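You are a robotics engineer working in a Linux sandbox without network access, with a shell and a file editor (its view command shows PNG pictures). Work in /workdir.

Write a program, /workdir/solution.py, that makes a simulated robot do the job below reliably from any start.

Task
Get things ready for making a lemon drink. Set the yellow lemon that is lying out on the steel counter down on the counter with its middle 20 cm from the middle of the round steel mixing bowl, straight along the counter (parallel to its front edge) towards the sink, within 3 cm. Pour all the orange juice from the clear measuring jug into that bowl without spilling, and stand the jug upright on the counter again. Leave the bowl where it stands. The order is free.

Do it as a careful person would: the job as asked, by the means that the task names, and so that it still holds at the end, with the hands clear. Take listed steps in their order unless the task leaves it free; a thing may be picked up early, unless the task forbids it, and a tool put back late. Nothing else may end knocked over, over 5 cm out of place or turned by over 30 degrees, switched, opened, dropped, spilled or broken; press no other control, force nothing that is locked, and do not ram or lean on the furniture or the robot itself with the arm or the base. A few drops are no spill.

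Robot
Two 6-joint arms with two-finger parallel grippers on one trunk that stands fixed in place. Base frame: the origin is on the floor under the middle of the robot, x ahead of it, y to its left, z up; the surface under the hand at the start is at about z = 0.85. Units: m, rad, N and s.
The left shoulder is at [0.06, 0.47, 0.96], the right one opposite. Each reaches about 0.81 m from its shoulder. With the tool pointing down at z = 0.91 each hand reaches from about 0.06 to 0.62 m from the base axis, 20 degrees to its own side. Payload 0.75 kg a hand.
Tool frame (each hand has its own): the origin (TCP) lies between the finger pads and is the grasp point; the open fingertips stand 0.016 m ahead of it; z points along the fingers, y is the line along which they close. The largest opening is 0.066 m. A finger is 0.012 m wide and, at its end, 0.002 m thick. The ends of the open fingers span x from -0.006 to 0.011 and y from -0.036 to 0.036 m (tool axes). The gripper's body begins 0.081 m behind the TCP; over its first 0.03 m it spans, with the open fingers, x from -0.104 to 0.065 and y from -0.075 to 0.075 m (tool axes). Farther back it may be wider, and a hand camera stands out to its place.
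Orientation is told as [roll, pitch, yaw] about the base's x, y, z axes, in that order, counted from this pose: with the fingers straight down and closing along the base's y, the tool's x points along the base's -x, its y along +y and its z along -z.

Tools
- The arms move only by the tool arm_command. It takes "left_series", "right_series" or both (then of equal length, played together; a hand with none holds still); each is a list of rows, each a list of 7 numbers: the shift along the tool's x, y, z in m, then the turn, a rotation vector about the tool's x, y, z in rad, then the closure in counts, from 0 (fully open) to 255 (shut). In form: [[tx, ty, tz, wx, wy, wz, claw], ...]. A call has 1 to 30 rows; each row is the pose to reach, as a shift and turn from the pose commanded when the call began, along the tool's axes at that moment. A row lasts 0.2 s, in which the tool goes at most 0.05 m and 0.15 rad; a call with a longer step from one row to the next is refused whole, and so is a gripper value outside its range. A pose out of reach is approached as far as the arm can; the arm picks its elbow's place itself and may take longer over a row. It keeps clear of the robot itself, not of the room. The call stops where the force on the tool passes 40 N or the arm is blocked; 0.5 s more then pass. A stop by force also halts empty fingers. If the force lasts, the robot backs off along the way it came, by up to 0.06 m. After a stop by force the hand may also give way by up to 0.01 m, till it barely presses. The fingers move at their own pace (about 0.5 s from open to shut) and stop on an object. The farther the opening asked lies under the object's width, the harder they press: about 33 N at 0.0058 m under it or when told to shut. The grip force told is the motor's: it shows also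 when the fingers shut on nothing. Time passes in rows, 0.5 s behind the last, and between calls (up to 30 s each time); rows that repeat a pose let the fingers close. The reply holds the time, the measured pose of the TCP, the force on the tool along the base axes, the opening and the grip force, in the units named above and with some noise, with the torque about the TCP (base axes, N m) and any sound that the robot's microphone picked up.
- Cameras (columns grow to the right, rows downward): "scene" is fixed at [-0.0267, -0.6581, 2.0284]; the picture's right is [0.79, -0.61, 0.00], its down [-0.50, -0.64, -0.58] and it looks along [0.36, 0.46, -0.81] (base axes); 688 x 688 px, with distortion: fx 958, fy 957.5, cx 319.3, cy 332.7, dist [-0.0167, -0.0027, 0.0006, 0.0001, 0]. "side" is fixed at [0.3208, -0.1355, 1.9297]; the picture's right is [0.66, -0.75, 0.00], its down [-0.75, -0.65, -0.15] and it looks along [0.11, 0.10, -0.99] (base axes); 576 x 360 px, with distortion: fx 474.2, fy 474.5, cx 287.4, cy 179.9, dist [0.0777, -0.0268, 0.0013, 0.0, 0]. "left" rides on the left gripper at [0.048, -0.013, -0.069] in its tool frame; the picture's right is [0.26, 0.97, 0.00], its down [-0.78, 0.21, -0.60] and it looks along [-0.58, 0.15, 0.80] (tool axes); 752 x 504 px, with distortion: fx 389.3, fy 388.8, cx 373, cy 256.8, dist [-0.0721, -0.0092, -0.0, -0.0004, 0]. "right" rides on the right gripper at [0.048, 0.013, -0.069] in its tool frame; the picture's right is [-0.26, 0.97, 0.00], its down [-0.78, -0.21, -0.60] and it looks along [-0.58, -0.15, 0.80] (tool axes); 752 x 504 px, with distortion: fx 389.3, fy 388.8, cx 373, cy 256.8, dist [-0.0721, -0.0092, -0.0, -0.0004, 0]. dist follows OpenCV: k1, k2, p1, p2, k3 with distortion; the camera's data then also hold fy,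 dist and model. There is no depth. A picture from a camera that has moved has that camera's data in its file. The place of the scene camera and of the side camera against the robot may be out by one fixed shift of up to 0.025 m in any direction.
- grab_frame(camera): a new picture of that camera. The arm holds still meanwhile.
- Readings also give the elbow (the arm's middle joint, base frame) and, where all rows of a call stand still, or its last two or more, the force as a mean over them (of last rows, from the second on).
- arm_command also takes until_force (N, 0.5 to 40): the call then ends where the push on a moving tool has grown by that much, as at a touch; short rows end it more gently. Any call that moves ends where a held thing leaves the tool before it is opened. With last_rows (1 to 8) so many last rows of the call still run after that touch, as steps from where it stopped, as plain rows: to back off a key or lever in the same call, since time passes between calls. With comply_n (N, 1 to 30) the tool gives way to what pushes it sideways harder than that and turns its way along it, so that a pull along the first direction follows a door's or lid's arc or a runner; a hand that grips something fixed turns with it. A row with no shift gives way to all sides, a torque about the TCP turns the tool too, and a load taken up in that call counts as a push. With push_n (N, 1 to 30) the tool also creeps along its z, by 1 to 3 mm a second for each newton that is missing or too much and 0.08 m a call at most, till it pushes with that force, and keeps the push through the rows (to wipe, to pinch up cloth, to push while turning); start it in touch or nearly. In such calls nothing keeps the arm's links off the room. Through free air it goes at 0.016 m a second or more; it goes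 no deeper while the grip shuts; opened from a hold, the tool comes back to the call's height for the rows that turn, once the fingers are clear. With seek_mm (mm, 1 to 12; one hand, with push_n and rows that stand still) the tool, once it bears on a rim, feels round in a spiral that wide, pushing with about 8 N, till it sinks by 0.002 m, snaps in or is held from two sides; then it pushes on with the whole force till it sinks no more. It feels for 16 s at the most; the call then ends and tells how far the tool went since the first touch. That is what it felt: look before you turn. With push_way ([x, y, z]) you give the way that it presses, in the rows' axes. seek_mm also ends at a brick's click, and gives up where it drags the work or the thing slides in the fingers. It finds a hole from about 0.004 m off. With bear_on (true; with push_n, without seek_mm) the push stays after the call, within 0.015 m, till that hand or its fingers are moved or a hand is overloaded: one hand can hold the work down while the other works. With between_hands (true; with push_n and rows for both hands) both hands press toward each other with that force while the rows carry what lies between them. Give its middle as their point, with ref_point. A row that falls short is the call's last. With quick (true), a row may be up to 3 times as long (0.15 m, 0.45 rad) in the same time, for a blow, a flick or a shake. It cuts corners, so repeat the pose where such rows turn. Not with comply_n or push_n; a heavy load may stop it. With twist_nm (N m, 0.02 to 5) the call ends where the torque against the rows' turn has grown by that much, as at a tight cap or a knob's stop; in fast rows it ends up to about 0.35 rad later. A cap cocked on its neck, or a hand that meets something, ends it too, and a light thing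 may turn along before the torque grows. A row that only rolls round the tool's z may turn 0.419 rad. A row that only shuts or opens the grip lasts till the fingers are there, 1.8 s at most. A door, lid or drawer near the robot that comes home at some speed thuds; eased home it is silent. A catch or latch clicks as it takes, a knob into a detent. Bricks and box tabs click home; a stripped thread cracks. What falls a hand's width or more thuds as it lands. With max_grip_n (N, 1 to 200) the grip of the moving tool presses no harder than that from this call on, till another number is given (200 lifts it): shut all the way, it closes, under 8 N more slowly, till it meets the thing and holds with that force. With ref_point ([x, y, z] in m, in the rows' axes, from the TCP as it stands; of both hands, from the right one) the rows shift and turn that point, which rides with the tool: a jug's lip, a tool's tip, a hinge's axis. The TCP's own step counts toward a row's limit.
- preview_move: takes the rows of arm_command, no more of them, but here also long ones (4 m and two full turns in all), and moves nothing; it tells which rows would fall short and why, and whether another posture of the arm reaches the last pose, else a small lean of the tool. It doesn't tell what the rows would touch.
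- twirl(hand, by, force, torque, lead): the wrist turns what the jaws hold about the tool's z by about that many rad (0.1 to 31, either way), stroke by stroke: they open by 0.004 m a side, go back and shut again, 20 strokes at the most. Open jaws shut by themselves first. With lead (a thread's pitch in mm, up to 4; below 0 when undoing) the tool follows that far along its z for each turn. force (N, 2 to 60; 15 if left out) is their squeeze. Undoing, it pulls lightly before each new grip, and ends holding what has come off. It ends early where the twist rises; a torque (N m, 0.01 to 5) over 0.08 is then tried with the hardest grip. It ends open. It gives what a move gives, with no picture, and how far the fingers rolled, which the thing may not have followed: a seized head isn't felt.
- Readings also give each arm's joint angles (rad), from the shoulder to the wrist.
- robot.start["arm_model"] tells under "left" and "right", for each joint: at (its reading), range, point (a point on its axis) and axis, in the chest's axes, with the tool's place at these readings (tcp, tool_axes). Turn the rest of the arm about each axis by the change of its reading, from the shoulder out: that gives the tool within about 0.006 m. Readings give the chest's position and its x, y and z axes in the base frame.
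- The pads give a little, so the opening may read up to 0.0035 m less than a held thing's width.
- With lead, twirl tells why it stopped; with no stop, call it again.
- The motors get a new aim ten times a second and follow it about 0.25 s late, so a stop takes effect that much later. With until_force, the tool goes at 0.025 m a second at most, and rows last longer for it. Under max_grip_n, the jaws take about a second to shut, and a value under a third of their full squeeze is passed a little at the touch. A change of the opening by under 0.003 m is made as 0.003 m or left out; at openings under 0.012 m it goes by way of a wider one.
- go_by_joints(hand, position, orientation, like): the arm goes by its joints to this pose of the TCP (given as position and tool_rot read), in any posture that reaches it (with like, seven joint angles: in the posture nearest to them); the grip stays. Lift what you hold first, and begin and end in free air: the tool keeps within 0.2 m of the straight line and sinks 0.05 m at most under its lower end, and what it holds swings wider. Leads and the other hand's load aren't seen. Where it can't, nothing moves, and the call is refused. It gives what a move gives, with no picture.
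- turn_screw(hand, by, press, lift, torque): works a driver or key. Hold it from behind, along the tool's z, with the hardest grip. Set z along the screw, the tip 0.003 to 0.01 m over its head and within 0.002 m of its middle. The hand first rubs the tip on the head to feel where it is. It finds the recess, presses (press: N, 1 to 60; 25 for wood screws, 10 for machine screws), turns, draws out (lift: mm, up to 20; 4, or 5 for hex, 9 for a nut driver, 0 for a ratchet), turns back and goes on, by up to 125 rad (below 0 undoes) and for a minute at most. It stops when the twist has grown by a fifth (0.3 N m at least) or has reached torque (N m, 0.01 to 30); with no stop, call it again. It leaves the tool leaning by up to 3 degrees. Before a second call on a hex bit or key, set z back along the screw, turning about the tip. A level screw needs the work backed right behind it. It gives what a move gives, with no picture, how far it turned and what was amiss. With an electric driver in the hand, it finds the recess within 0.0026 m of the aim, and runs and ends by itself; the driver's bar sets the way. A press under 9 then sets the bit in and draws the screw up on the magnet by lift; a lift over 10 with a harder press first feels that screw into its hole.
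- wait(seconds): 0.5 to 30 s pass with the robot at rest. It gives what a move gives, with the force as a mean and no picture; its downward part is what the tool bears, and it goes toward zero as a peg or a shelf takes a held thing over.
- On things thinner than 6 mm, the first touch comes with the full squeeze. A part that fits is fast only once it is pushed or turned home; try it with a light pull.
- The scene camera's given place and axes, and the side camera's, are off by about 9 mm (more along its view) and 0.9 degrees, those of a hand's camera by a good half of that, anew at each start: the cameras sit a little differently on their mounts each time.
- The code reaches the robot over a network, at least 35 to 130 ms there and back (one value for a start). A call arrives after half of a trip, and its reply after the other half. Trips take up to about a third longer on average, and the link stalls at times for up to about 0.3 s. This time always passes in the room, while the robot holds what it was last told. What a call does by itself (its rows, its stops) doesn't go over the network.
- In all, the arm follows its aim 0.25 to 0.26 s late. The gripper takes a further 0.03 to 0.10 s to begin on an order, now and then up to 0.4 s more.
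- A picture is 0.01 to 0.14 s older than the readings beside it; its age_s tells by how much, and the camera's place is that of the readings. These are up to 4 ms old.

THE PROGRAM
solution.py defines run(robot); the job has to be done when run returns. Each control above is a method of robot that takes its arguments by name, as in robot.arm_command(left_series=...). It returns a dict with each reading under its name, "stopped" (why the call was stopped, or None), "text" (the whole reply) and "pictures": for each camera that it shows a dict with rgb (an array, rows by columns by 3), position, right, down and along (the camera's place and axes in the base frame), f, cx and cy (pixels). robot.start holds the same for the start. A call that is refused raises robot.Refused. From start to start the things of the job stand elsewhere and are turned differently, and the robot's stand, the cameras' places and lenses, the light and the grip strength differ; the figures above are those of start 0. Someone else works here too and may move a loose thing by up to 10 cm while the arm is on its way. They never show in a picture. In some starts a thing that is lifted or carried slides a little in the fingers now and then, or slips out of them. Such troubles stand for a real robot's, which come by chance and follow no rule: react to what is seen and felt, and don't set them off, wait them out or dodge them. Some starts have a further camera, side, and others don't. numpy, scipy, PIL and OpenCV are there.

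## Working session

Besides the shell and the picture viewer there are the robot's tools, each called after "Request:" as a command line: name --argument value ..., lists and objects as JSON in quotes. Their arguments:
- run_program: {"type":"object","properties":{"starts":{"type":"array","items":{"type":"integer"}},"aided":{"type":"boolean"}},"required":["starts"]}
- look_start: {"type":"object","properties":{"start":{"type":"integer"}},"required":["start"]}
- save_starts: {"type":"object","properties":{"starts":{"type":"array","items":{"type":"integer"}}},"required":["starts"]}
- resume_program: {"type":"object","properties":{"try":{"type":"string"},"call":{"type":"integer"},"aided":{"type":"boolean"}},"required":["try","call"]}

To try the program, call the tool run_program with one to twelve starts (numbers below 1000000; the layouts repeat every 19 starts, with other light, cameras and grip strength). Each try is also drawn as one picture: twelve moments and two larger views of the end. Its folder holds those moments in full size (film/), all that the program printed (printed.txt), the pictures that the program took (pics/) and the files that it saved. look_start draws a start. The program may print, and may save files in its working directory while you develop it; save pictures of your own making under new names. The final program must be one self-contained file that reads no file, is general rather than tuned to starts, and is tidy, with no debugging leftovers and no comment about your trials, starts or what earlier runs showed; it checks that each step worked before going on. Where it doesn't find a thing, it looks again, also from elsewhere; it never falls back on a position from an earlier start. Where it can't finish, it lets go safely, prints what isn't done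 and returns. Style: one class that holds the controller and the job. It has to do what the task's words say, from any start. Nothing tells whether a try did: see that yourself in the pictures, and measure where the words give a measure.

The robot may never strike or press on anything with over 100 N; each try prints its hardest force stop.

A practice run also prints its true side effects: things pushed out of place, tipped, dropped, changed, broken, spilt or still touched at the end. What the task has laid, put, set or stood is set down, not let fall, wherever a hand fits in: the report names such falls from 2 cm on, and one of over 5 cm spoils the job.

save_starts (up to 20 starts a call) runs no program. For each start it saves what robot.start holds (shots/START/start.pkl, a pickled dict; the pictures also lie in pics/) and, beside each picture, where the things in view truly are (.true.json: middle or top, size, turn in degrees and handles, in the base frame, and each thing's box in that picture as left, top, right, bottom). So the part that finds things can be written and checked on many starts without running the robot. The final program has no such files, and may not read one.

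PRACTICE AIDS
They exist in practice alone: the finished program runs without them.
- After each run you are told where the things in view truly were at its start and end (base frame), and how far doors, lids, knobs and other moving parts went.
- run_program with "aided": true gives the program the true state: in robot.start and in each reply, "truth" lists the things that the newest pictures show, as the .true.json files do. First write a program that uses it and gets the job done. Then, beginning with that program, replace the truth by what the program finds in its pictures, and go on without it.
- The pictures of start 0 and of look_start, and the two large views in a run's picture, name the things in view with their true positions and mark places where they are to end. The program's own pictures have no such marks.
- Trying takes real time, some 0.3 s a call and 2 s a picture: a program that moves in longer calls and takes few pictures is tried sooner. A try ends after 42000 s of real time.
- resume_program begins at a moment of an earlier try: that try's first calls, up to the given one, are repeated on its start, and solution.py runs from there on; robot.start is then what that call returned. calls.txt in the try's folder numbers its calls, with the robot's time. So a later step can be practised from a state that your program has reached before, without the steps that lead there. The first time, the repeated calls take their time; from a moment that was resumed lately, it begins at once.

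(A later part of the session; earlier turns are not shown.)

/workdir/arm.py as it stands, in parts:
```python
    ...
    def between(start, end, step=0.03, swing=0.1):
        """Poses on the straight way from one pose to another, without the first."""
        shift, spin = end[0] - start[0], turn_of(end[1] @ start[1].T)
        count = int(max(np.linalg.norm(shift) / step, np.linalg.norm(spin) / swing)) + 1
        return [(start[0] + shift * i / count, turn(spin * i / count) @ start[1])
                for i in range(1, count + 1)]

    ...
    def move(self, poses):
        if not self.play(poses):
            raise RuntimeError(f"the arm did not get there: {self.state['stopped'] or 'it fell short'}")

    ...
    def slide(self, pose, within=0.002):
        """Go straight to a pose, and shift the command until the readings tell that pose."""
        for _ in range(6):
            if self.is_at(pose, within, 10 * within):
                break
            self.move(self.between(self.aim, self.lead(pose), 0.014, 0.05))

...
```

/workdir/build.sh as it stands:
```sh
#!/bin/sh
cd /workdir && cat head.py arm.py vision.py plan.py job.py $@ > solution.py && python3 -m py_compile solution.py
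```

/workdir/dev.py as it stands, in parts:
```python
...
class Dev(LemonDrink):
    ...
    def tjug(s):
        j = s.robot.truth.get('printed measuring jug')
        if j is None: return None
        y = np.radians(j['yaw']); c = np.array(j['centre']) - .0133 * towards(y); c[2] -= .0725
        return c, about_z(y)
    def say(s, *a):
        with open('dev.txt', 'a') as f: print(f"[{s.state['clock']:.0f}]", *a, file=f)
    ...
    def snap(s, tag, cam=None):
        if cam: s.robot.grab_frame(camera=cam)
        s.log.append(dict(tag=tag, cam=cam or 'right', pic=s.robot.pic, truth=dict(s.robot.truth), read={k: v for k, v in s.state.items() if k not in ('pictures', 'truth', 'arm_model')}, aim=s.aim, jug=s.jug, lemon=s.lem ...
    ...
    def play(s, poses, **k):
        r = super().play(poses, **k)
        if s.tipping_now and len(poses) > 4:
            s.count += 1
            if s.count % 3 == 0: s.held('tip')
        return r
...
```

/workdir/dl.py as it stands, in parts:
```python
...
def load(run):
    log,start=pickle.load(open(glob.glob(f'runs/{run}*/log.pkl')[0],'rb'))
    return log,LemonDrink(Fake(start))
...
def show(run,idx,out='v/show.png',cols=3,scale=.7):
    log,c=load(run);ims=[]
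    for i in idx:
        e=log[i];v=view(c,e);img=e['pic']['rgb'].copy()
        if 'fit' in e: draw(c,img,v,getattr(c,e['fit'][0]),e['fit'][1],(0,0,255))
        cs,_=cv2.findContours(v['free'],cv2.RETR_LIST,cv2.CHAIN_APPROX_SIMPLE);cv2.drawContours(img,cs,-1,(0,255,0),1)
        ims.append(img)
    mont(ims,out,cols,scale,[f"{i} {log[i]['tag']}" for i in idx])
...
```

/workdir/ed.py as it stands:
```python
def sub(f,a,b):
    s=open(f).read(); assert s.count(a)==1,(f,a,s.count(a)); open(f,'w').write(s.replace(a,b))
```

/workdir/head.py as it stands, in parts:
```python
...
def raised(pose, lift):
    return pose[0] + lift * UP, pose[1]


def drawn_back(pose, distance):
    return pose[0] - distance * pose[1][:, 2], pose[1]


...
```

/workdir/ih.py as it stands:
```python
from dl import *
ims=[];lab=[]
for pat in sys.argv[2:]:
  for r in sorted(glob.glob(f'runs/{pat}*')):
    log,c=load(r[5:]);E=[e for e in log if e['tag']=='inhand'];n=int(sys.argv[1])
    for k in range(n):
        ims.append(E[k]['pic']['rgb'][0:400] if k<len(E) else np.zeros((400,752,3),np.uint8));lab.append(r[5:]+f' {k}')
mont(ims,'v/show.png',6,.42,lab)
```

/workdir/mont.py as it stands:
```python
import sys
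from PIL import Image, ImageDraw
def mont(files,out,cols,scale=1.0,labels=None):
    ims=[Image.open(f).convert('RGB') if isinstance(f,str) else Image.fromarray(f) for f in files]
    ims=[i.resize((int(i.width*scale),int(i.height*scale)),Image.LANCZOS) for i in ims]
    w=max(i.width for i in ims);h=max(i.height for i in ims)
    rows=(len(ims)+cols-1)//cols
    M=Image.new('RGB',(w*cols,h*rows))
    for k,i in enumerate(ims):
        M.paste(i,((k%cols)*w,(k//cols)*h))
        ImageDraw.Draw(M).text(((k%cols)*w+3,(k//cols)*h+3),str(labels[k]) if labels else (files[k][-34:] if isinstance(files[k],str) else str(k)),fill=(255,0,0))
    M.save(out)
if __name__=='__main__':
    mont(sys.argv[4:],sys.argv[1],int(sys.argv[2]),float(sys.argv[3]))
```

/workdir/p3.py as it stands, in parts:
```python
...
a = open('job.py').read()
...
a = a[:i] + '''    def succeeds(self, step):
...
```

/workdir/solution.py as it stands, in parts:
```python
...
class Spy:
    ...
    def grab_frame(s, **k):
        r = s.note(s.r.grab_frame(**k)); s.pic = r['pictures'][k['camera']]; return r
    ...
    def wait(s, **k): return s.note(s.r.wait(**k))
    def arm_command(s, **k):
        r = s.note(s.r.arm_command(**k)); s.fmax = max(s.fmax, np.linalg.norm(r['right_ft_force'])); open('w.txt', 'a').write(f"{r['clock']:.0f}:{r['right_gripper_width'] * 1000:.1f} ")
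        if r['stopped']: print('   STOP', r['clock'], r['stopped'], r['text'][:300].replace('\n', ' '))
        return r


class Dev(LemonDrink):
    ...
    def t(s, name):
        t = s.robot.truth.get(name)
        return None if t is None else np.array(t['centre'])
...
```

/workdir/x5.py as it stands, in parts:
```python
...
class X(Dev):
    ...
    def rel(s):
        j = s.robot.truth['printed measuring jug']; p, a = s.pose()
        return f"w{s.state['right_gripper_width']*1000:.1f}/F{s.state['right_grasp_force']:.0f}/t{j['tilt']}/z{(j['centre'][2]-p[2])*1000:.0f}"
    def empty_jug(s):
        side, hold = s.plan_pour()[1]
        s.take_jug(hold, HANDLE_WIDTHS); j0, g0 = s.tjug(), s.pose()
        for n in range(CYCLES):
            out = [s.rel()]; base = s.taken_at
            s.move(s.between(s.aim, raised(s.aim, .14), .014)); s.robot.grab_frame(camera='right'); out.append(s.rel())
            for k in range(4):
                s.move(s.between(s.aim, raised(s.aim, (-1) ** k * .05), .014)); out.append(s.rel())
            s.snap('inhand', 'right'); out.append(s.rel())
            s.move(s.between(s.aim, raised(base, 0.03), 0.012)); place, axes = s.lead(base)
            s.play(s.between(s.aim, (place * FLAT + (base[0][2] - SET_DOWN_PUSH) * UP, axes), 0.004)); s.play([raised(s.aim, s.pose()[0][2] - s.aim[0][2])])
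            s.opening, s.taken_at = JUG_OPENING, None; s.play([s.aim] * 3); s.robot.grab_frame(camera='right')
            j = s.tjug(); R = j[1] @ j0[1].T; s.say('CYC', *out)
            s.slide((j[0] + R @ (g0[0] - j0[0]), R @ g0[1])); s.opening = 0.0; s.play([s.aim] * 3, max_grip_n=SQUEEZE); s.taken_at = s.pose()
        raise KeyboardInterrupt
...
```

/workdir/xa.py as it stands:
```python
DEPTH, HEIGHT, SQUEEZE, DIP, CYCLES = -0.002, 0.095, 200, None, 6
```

View /workdir/v/show.png

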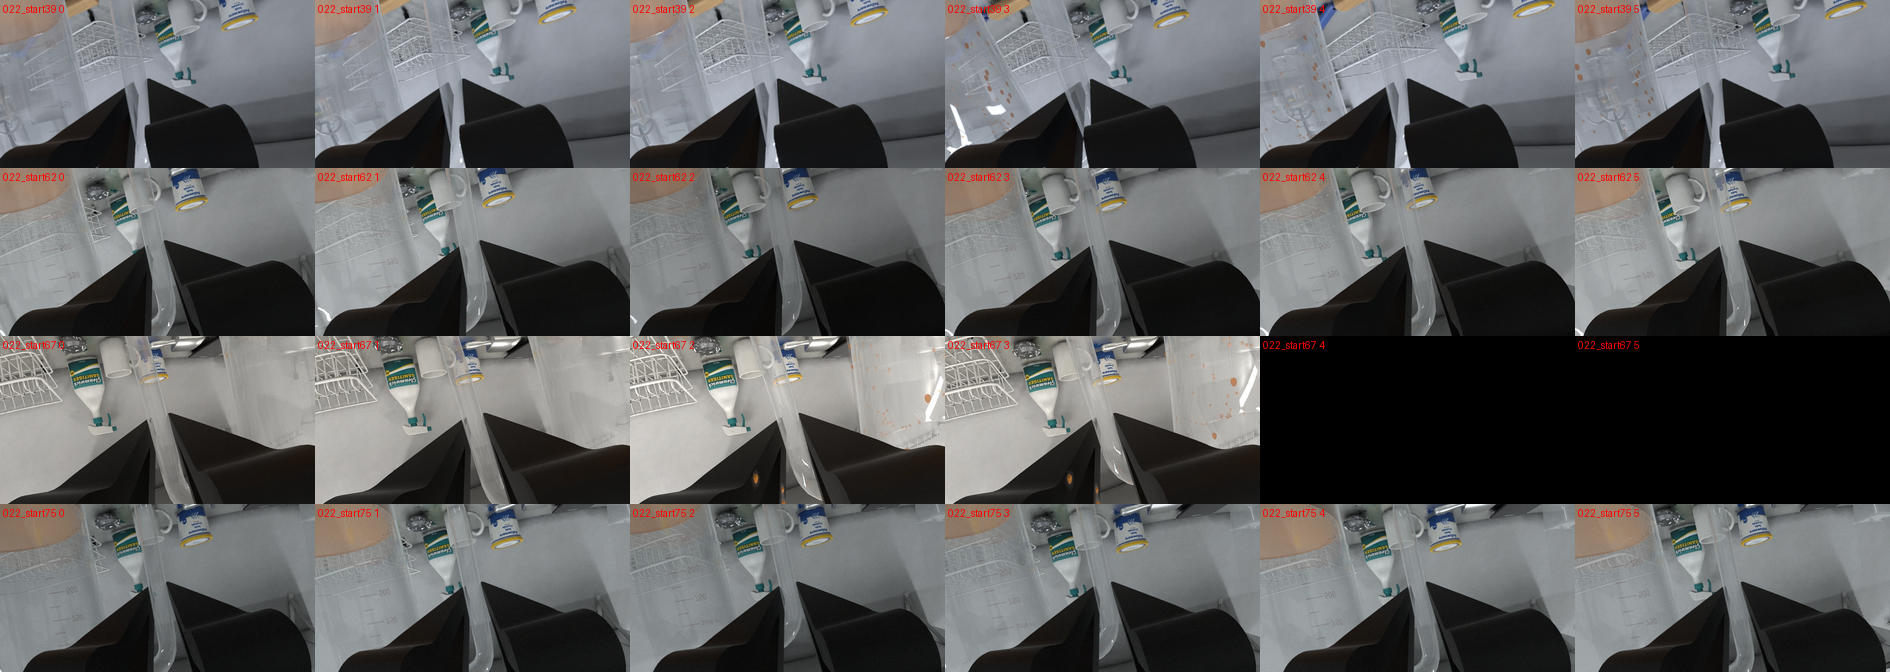

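```bash
cd /workdir && cat > x6.py <<'EOF'
import numpy as np, pickle
from scipy.spatial.transform import Rotation
def run(robot):
    s = robot.start
    A = Rotation.from_euler('xyz', s['right_tool_rot']).as_matrix() @ np.diag([-1., 1, -1])
    up = A.T @ [0, 0, 1.]; pics = []
    def rep(tag, r, keep=False):
        g = robot.grab_frame(camera='right')
        if keep: pics.append((tag, g['pictures']['right']['rgb']))
        j = [t for t in g['truth'] if 'jug' in t['name']][0]
        print(tag, round(r['clock'], 1), r['right_gripper_width'], r['right_grasp_force'], j['tilt'], j['yaw'], np.round(np.array(j['centre']) - r['right_position'], 3).tolist()); return j['tilt']
    still = lambda n, **k: robot.arm_command(right_series=[[0] * 6 + [255]] * n, **k)
    rep('start', s)
    rep('up', robot.arm_command(right_series=[[*(up * .014 * i).tolist(), 0, 0, 0, 255] for i in range(1, 9)]), True)
    for close in (30, 200):
        for f in (20, 14, 10, 7, 5, 3, 2, 1):
            if rep(f'F{f}', still(2, max_grip_n=f)) > 24: break
        rep('loose', still(2), True)
        rep(f'close{close}', still(3, max_grip_n=close), True)
        rep('wait', robot.wait(seconds=3))
    pickle.dump(pics, open('p.pkl', 'wb'))
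EOF
cat > pp.py <<'EOF'
import pickle,sys,glob
from mont import mont
p=pickle.load(open(glob.glob(f'runs/{sys.argv[1]}*/p.pkl')[0],'rb'))
mont([a[1] for a in p],'v/show.png',3,.6,[a[0] for a in p])
EOF
cp x6.py solution.py; sed -n 17,24p runs/018_start73/calls.txt; cat runs/018_start73/w.txt | cut -c1-150
```

```text
17 57.4 s grab_frame
18 65.5 s arm_command
19 65.6 s grab_frame
20 67.0 s arm_command
21 67.1 s grab_frame
22 70.5 s arm_command
23 71.5 s arm_command
24 75.4 s arm_command
7:66.1 15:66.1 22:66.1 29:26.9 32:26.9 33:26.9 46:26.9 46:26.9 57:26.9 66:26.9 67:9.5 70:9.5 72:9.5 75:9.5 76:9.5 81:9.5 83:9.5 85:9.5 88:9.5 90:9.5 9
```

Request:
resume_program --try "018_start73" --call 20 --aided true

```text
start 73: the program ran to its end; ended at 98 s after 41 calls; force stops 0; side effects: milk jug is still touched; picture: runs/023_start73/film.png
truly, at the start (base frame, m): lemon middle [0.439, -0.035, 0.878], turned -61.0 degrees; steel counter top top [0.675, -0.33, 0.85], turned -90.0 degrees; printed measuring jug middle [0.419, -0.177, 0.922], turned 168.0 degrees; steel mixing bowl middle [0.518, 0.207, 0.912], turned -90.0 degrees; nail brush middle [0.626, -0.4, 0.867], turned -102.0 degrees
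truly, at the end (base frame, m): lemon middle [0.439, -0.035, 0.878], turned -61.0 degrees; steel counter top top [0.675, -0.33, 0.85], turned -90.0 degrees; printed measuring jug middle [0.418, -0.173, 1.004], turned 174.0 degrees; steel mixing bowl middle [0.518, 0.207, 0.912], turned -90.0 degrees; nail brush middle [0.626, -0.4, 0.867], turned -102.0 degrees
start 67.0 0.0095 32.7 0 168.0 [0.083, -0.014, -0.018]
up 69.3 0.0095 33.0 6 169.0 [0.079, -0.012, -0.029]
F20 70.5 0.0098 20.5 9 173.0 [0.079, -0.005, -0.033]
F14 71.6 0.0104 14.6 11 173.0 [0.078, -0.005, -0.036]
F10 73.3 0.0115 10.4 14 170.0 [0.075, -0.008, -0.041]
F7 74.4 0.0134 8.3 18 166.0 [0.07, -0.015, -0.047]
F5 75.5 0.0137 7.8 20 165.0 [0.069, -0.015, -0.049]
F3 76.7 0.0168 5.9 27 162.0 [0.062, -0.019, -0.056]
loose 77.9 0.0168 5.8 27 162.0 [0.062, -0.019, -0.056]
close30 79.2 0.0092 33.2 8 174.0 [0.078, -0.006, -0.037]
wait 83.0 0.0092 32.7 8 174.0 [0.078, -0.006, -0.037]
F20 84.1 0.0095 20.6 7 174.0 [0.079, -0.006, -0.037]
F14 85.2 0.0095 13.7 8 174.0 [0.079, -0.006, -0.037]
F10 86.4 0.0109 10.9 12 171.0 [0.075, -0.011, -0.043]
F7 87.5 0.0123 8.2 17 166.0 [0.07, -0.017, -0.049]
F5 88.6 0.0132 8.0 19 165.0 [0.068, -0.019, -0.051]
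F3 89.7 0.0154 5.1 24 160.0 [0.061, -0.025, -0.056]
F2 91.0 0.0157 4.4 25 159.0 [0.061, -0.025, -0.057]
loose 92.1 0.0157 4.0 25 159.0 [0.06, -0.025, -0.057]
close200 93.9 0.0087 32.8 7 174.0 [0.079, -0.011, -0.038]
wait 97.7 0.0087 32.8 7 174.0 [0.079, -0.011, -0.038]
```

```bash
cd /workdir && python3 pp.py 023
```

```text
(no output)
```

View /workdir/v/show.png

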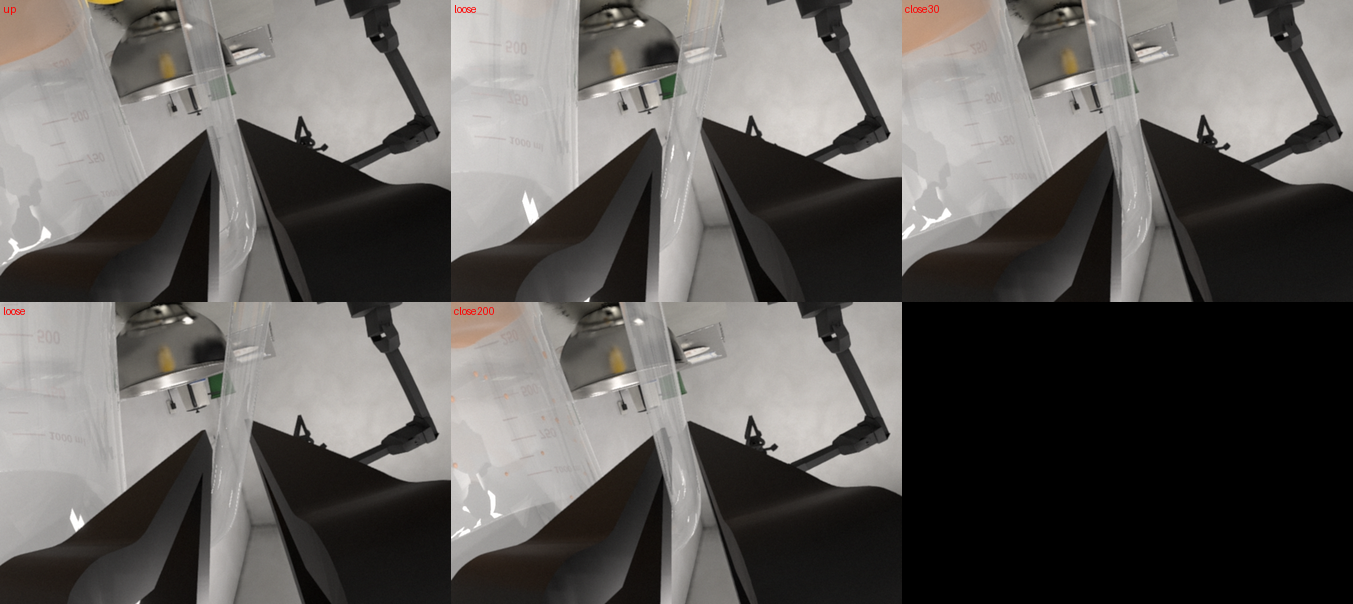

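```bash
cd /workdir && python3 - <<'EOF'
from ed import sub
sub('x5.py',"""            j = s.tjug(); R = j[1] @ j0[1].T; s.say('CYC', *out)
            s.slide((j[0] + R @ (g0[0] - j0[0]), R @ g0[1])); s.opening""","""            s.play(s.between(s.aim, drawn_back(s.aim, .04), .015)); s.robot.grab_frame(camera='right')
            j = s.tjug(); R = j[1] @ j0[1].T; s.say('CYC', *out); g = (j[0] + R @ (g0[0] - j0[0]), R @ g0[1])
            s.slide(drawn_back(g, .04), .003); s.slide(g); s.opening""")
sub('x5.py',"""            for k in range(4):
                s.move(s.between(s.aim, raised(s.aim, (-1) ** k * .05), .014)); out.append(s.rel())""","""            a = s.aim; s.move([raised(a, .04 * np.sin(k * .3)) for k in range(1, 22)]); out.append(s.rel())""")
sub('x5.py',"s.snap('inhand', 'right'); out.append(s.rel())","s.snap('inhand', 'right')")
EOF
cat > cy.sh <<'EOF'
for r in runs/$1*; do echo $r; grep -h "pre-shut\|took\|FAIL" $r/dev.txt | cut -c1-120; grep -h CYC $r/dev.txt | sed 's/.*CYC//; s/w//g; s/F[0-9]*\///g' | tr '\n' '|'; echo; done
EOF
echo "DEPTH, HEIGHT, SQUEEZE, DIP, CYCLES = -0.001, 0.095, 20, None, 12" > xa.py; ./build.sh dev.py xa.py x5.py
```

```text
(no output)
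```

Request:
run_program --starts '[62,67,75,39]' --aided true

```text
start 62: the program ran to its end; ended at 333 s after 206 calls; force stops 0; side effects: milk jug is still touched; picture: runs/024_start62/film.png
truly, at the start (base frame, m): lemon middle [0.318, 0.014, 0.878], turned 171.0 degrees; steel counter top top [0.625, -0.28, 0.85], turned -90.0 degrees; printed measuring jug middle [0.38, -0.196, 0.922], turned 86.0 degrees; steel mixing bowl middle [0.473, 0.23, 0.912], turned -90.0 degrees; nail brush middle [0.56, -0.35, 0.867], turned -102.0 degrees; dish brush middle [0.57, -0.54, 0.87], turned -86.0 degrees; scouring pad middle [0.6, 0.52, 0.855]
truly, at the end (base frame, m): lemon middle [0.318, 0.014, 0.878], turned 171.0 degrees; steel counter top top [0.625, -0.28, 0.85], turned -90.0 degrees; printed measuring jug middle [0.452, -0.159, 0.922], turned 131.0 degrees; steel mixing bowl middle [0.473, 0.23, 0.912], turned -90.0 degrees; nail brush middle [0.56, -0.35, 0.867], turned -102.0 degrees; hand scoop middle [0.78, 0.03, 0.871], turned -85.0 degrees; scouring pad middle [0.6, 0.52, 0.855]; used mug middle [0.81, -0.17, 0.897], turned 110.0 degrees; steel scourer middle [0.782, -0.3, 0.866]

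start 67: the program ran to its end; ended at 170 s after 97 calls; force stops 0; side effects: none; picture: runs/024_start67/film.png
truly, at the start (base frame, m): lemon middle [0.337, -0.041, 0.878], turned -166.0 degrees; steel counter top top [0.625, -0.33, 0.85], turned -90.0 degrees; printed measuring jug middle [0.334, -0.268, 0.922], turned -59.0 degrees; steel mixing bowl middle [0.485, 0.189, 0.912], turned -90.0 degrees; nail brush middle [0.56, -0.4, 0.867], turned -102.0 degrees; dish brush middle [0.57, -0.59, 0.87], turned -86.0 degrees; scouring pad middle [0.6, 0.47, 0.855]
truly, at the end (base frame, m): lemon middle [0.337, -0.041, 0.878], turned -166.0 degrees; steel counter top top [0.625, -0.33, 0.85], turned -90.0 degrees; printed measuring jug middle [0.335, -0.26, 0.922], turned -61.0 degrees; steel mixing bowl middle [0.485, 0.189, 0.912], turned -90.0 degrees; nail brush middle [0.56, -0.4, 0.867], turned -102.0 degrees; scouring pad middle [0.6, 0.47, 0.855]
pour_juice: what the hand held has slipped out

start 75: the program ran to its end; ended at 335 s after 219 calls; force stops 0; side effects: milk jug is still touched; picture: runs/024_start75/film.png
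truly, at the start (base frame, m): lemon middle [0.304, -0.05, 0.878], turned -90.0 degrees; steel counter top top [0.625, -0.38, 0.85], turned -90.0 degrees; printed measuring jug middle [0.374, -0.369, 0.922], turned 93.0 degrees; steel mixing bowl middle [0.465, 0.17, 0.912], turned -90.0 degrees; scouring pad middle [0.6, 0.42, 0.855]
truly, at the end (base frame, m): lemon middle [0.304, -0.05, 0.878], turned -90.0 degrees; steel counter top top [0.625, -0.38, 0.85], turned -90.0 degrees; printed measuring jug middle [0.434, -0.354, 0.923], turned 101.0 degrees; steel mixing bowl middle [0.465, 0.17, 0.912], turned -90.0 degrees; nail brush middle [0.544, -0.45, 0.867], turned -102.0 degrees; used mug middle [0.794, -0.27, 0.897], turned 110.0 degrees; steel scourer middle [0.782, -0.401, 0.866]; hand scoop middle [0.764, -0.07, 0.871], turned -85.0 degrees; dish brush middle [0.554, -0.64, 0.87], turned -86.0 degrees; scouring pad middle [0.6, 0.42, 0.855]

start 39: the program ran to its end; ended at 110 s after 49 calls; force stops 0; side effects: none; picture: runs/024_start39/film.png
truly, at the start (base frame, m): lemon middle [0.314, -0.042, 0.878], turned -102.0 degrees; steel counter top top [0.625, -0.33, 0.85], turned -90.0 degrees; printed measuring jug middle [0.323, -0.283, 0.922], turned 72.0 degrees; steel mixing bowl middle [0.471, 0.209, 0.912], turned -90.0 degrees; nail brush middle [0.543, -0.4, 0.867], turned -102.0 degrees; dish brush middle [0.553, -0.59, 0.87], turned -86.0 degrees; scouring pad middle [0.6, 0.47, 0.855]
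truly, at the end (base frame, m): lemon middle [0.314, -0.042, 0.878], turned -102.0 degrees; steel counter top top [0.625, -0.33, 0.85], turned -90.0 degrees; printed measuring jug middle [0.312, -0.291, 0.922], turned 77.0 degrees; steel mixing bowl middle [0.471, 0.209, 0.912], turned -90.0 degrees; nail brush middle [0.543, -0.4, 0.867], turned -102.0 degrees; scouring pad middle [0.6, 0.47, 0.855]
   STOP 98.4 stopped in row 5 (right hand): the held thing left the tool; the commanded pose is now the measured one clock: 98.4 left_position: [0.3001, 0.4699, 1.1574] left_tool_rot: [-0.002, 0.011, -0.002] left_ft_force: [0.1, 1.0, 0.3] left_wrist_torque: [-0.02, 0.0, 0.0] left_gripper_width: 0.0661 left_grasp_force: 0.0 left_joint angles: [-0.002, -0.335, 0.0, 1.587, 0.002, 1.902, -0.003] left_elbow: [0.017, 0.
pour_juice: the arm did not get there: stopped in row 5 (right hand): the held thing left the tool; the commanded pose is now the measured one
```

```bash
cd /workdir; sh cy.sh 024; python3 ih.py 12 024
```

```text
runs/024_start39
[70]   pre-shut jug [0, 0, 0] 0 handle in read tool [10, -21, 9]
[72] took jug w 0.0087 q [-77.  72. 129.] dip 25 twist [2.5 3.  0. ] ('nudged', [1, 1, 0], 0)
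[98] FAILED pour_juice
 8.7/t0/z-33 8.7/t6/z-46 8.7/t6/z-46|
runs/024_start62
[64]   pre-shut jug [0, 0, 0] 0 handle in read tool [2, -2, 5]
[66] took jug w 0.0097 q [-82.  59. 120.] dip 25 twist [2.8 0.4 0. ] ('nudged', [0, 2, 0], 0)
 9.7/t0/z-26 10.0/t6/z-32 10.0/t6/z-33| 9.7/t0/z-25 10.0/t7/z-32 10.0/t7/z-33| 9.7/t0/z-24 9.7/t6/z-36 9.0/t8/z-38| 9.7/t0/z-25 9.7/t8/z-37 9.7/t8/z-38| 9.7/t0/z-26 12.0/t14/z-50 12.0/t14/z-51| 9.7/t0/z-24 10.0/t8/z-34 10.0/t8/z-34| 9.5/t0/z-26 10.0/t8/z-36 10.0/t8/z-36| 9.7/t0/z-26 10.0/t9/z-36 10.0/t9/z-36| 9.7/t0/z-26 10.3/t9/z-37 10.3/t9/z-37| 9.7/t0/z-25 10.0/t7/z-32 10.0/t7/z-33| 9.7/t0/z-25 10.0/t5/z-50 10.0/t5/z-50| 9.7/t0/z-24 10.0/t6/z-29 10.0/t6/z-30|
runs/024_start67
[64]   pre-shut jug [0, 0, 0] 0 handle in read tool [5, -4, -1]
[66] took jug w 0.0096 q [ 148.   26. -161.] dip 25 twist [3.2 0.5 0. ] ('nudged', [-1, 2, 1], 0)
[165] FAILED pour_juice
 9.6/t0/z-26 10.1/t9/z-29 9.8/t10/z-31| 9.6/t0/z-27 10.1/t10/z-28 10.1/t10/z-28| 9.6/t0/z-27 9.6/t8/z-29 9.4/t8/z-30| 9.6/t0/z-27 10.1/t9/z-40 10.1/t9/z-39|
runs/024_start75
[63]   pre-shut jug [4, -1, 0] 0 handle in read tool [8, 16, -5]
[66] took jug w 0.0095 q [-103.   40.  130.] dip 25 twist [ 1.7 -3.1  0. ] ('nudged', [5, 0, 1], 0)
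 9.5/t0/z-25 9.7/t5/z-22 10.0/t7/z-26| 9.7/t0/z-24 9.7/t2/z-18 9.7/t3/z-18| 9.9/t0/z-25 12.2/t12/z-44 12.2/t12/z-44| 9.5/t0/z-23 9.9/t4/z-18 10.4/t7/z-23| 9.5/t0/z-25 10.0/t6/z-23 9.4/t6/z-30| 9.5/t0/z-25 9.9/t5/z-21 9.9/t5/z-22| 9.7/t0/z-23 10.0/t6/z-28 10.0/t6/z-28| 9.5/t0/z-26 9.9/t6/z-19 9.9/t6/z-18| 9.5/t0/z-25 9.7/t5/z-15 9.7/t5/z-15| 9.5/t0/z-24 9.9/t5/z-14 10.2/t8/z-20| 9.5/t0/z-24 10.0/t7/z-18 9.4/t7/z-22| 9.5/t0/z-35 9.7/t7/z-30 9.7/t7/z-28|
```

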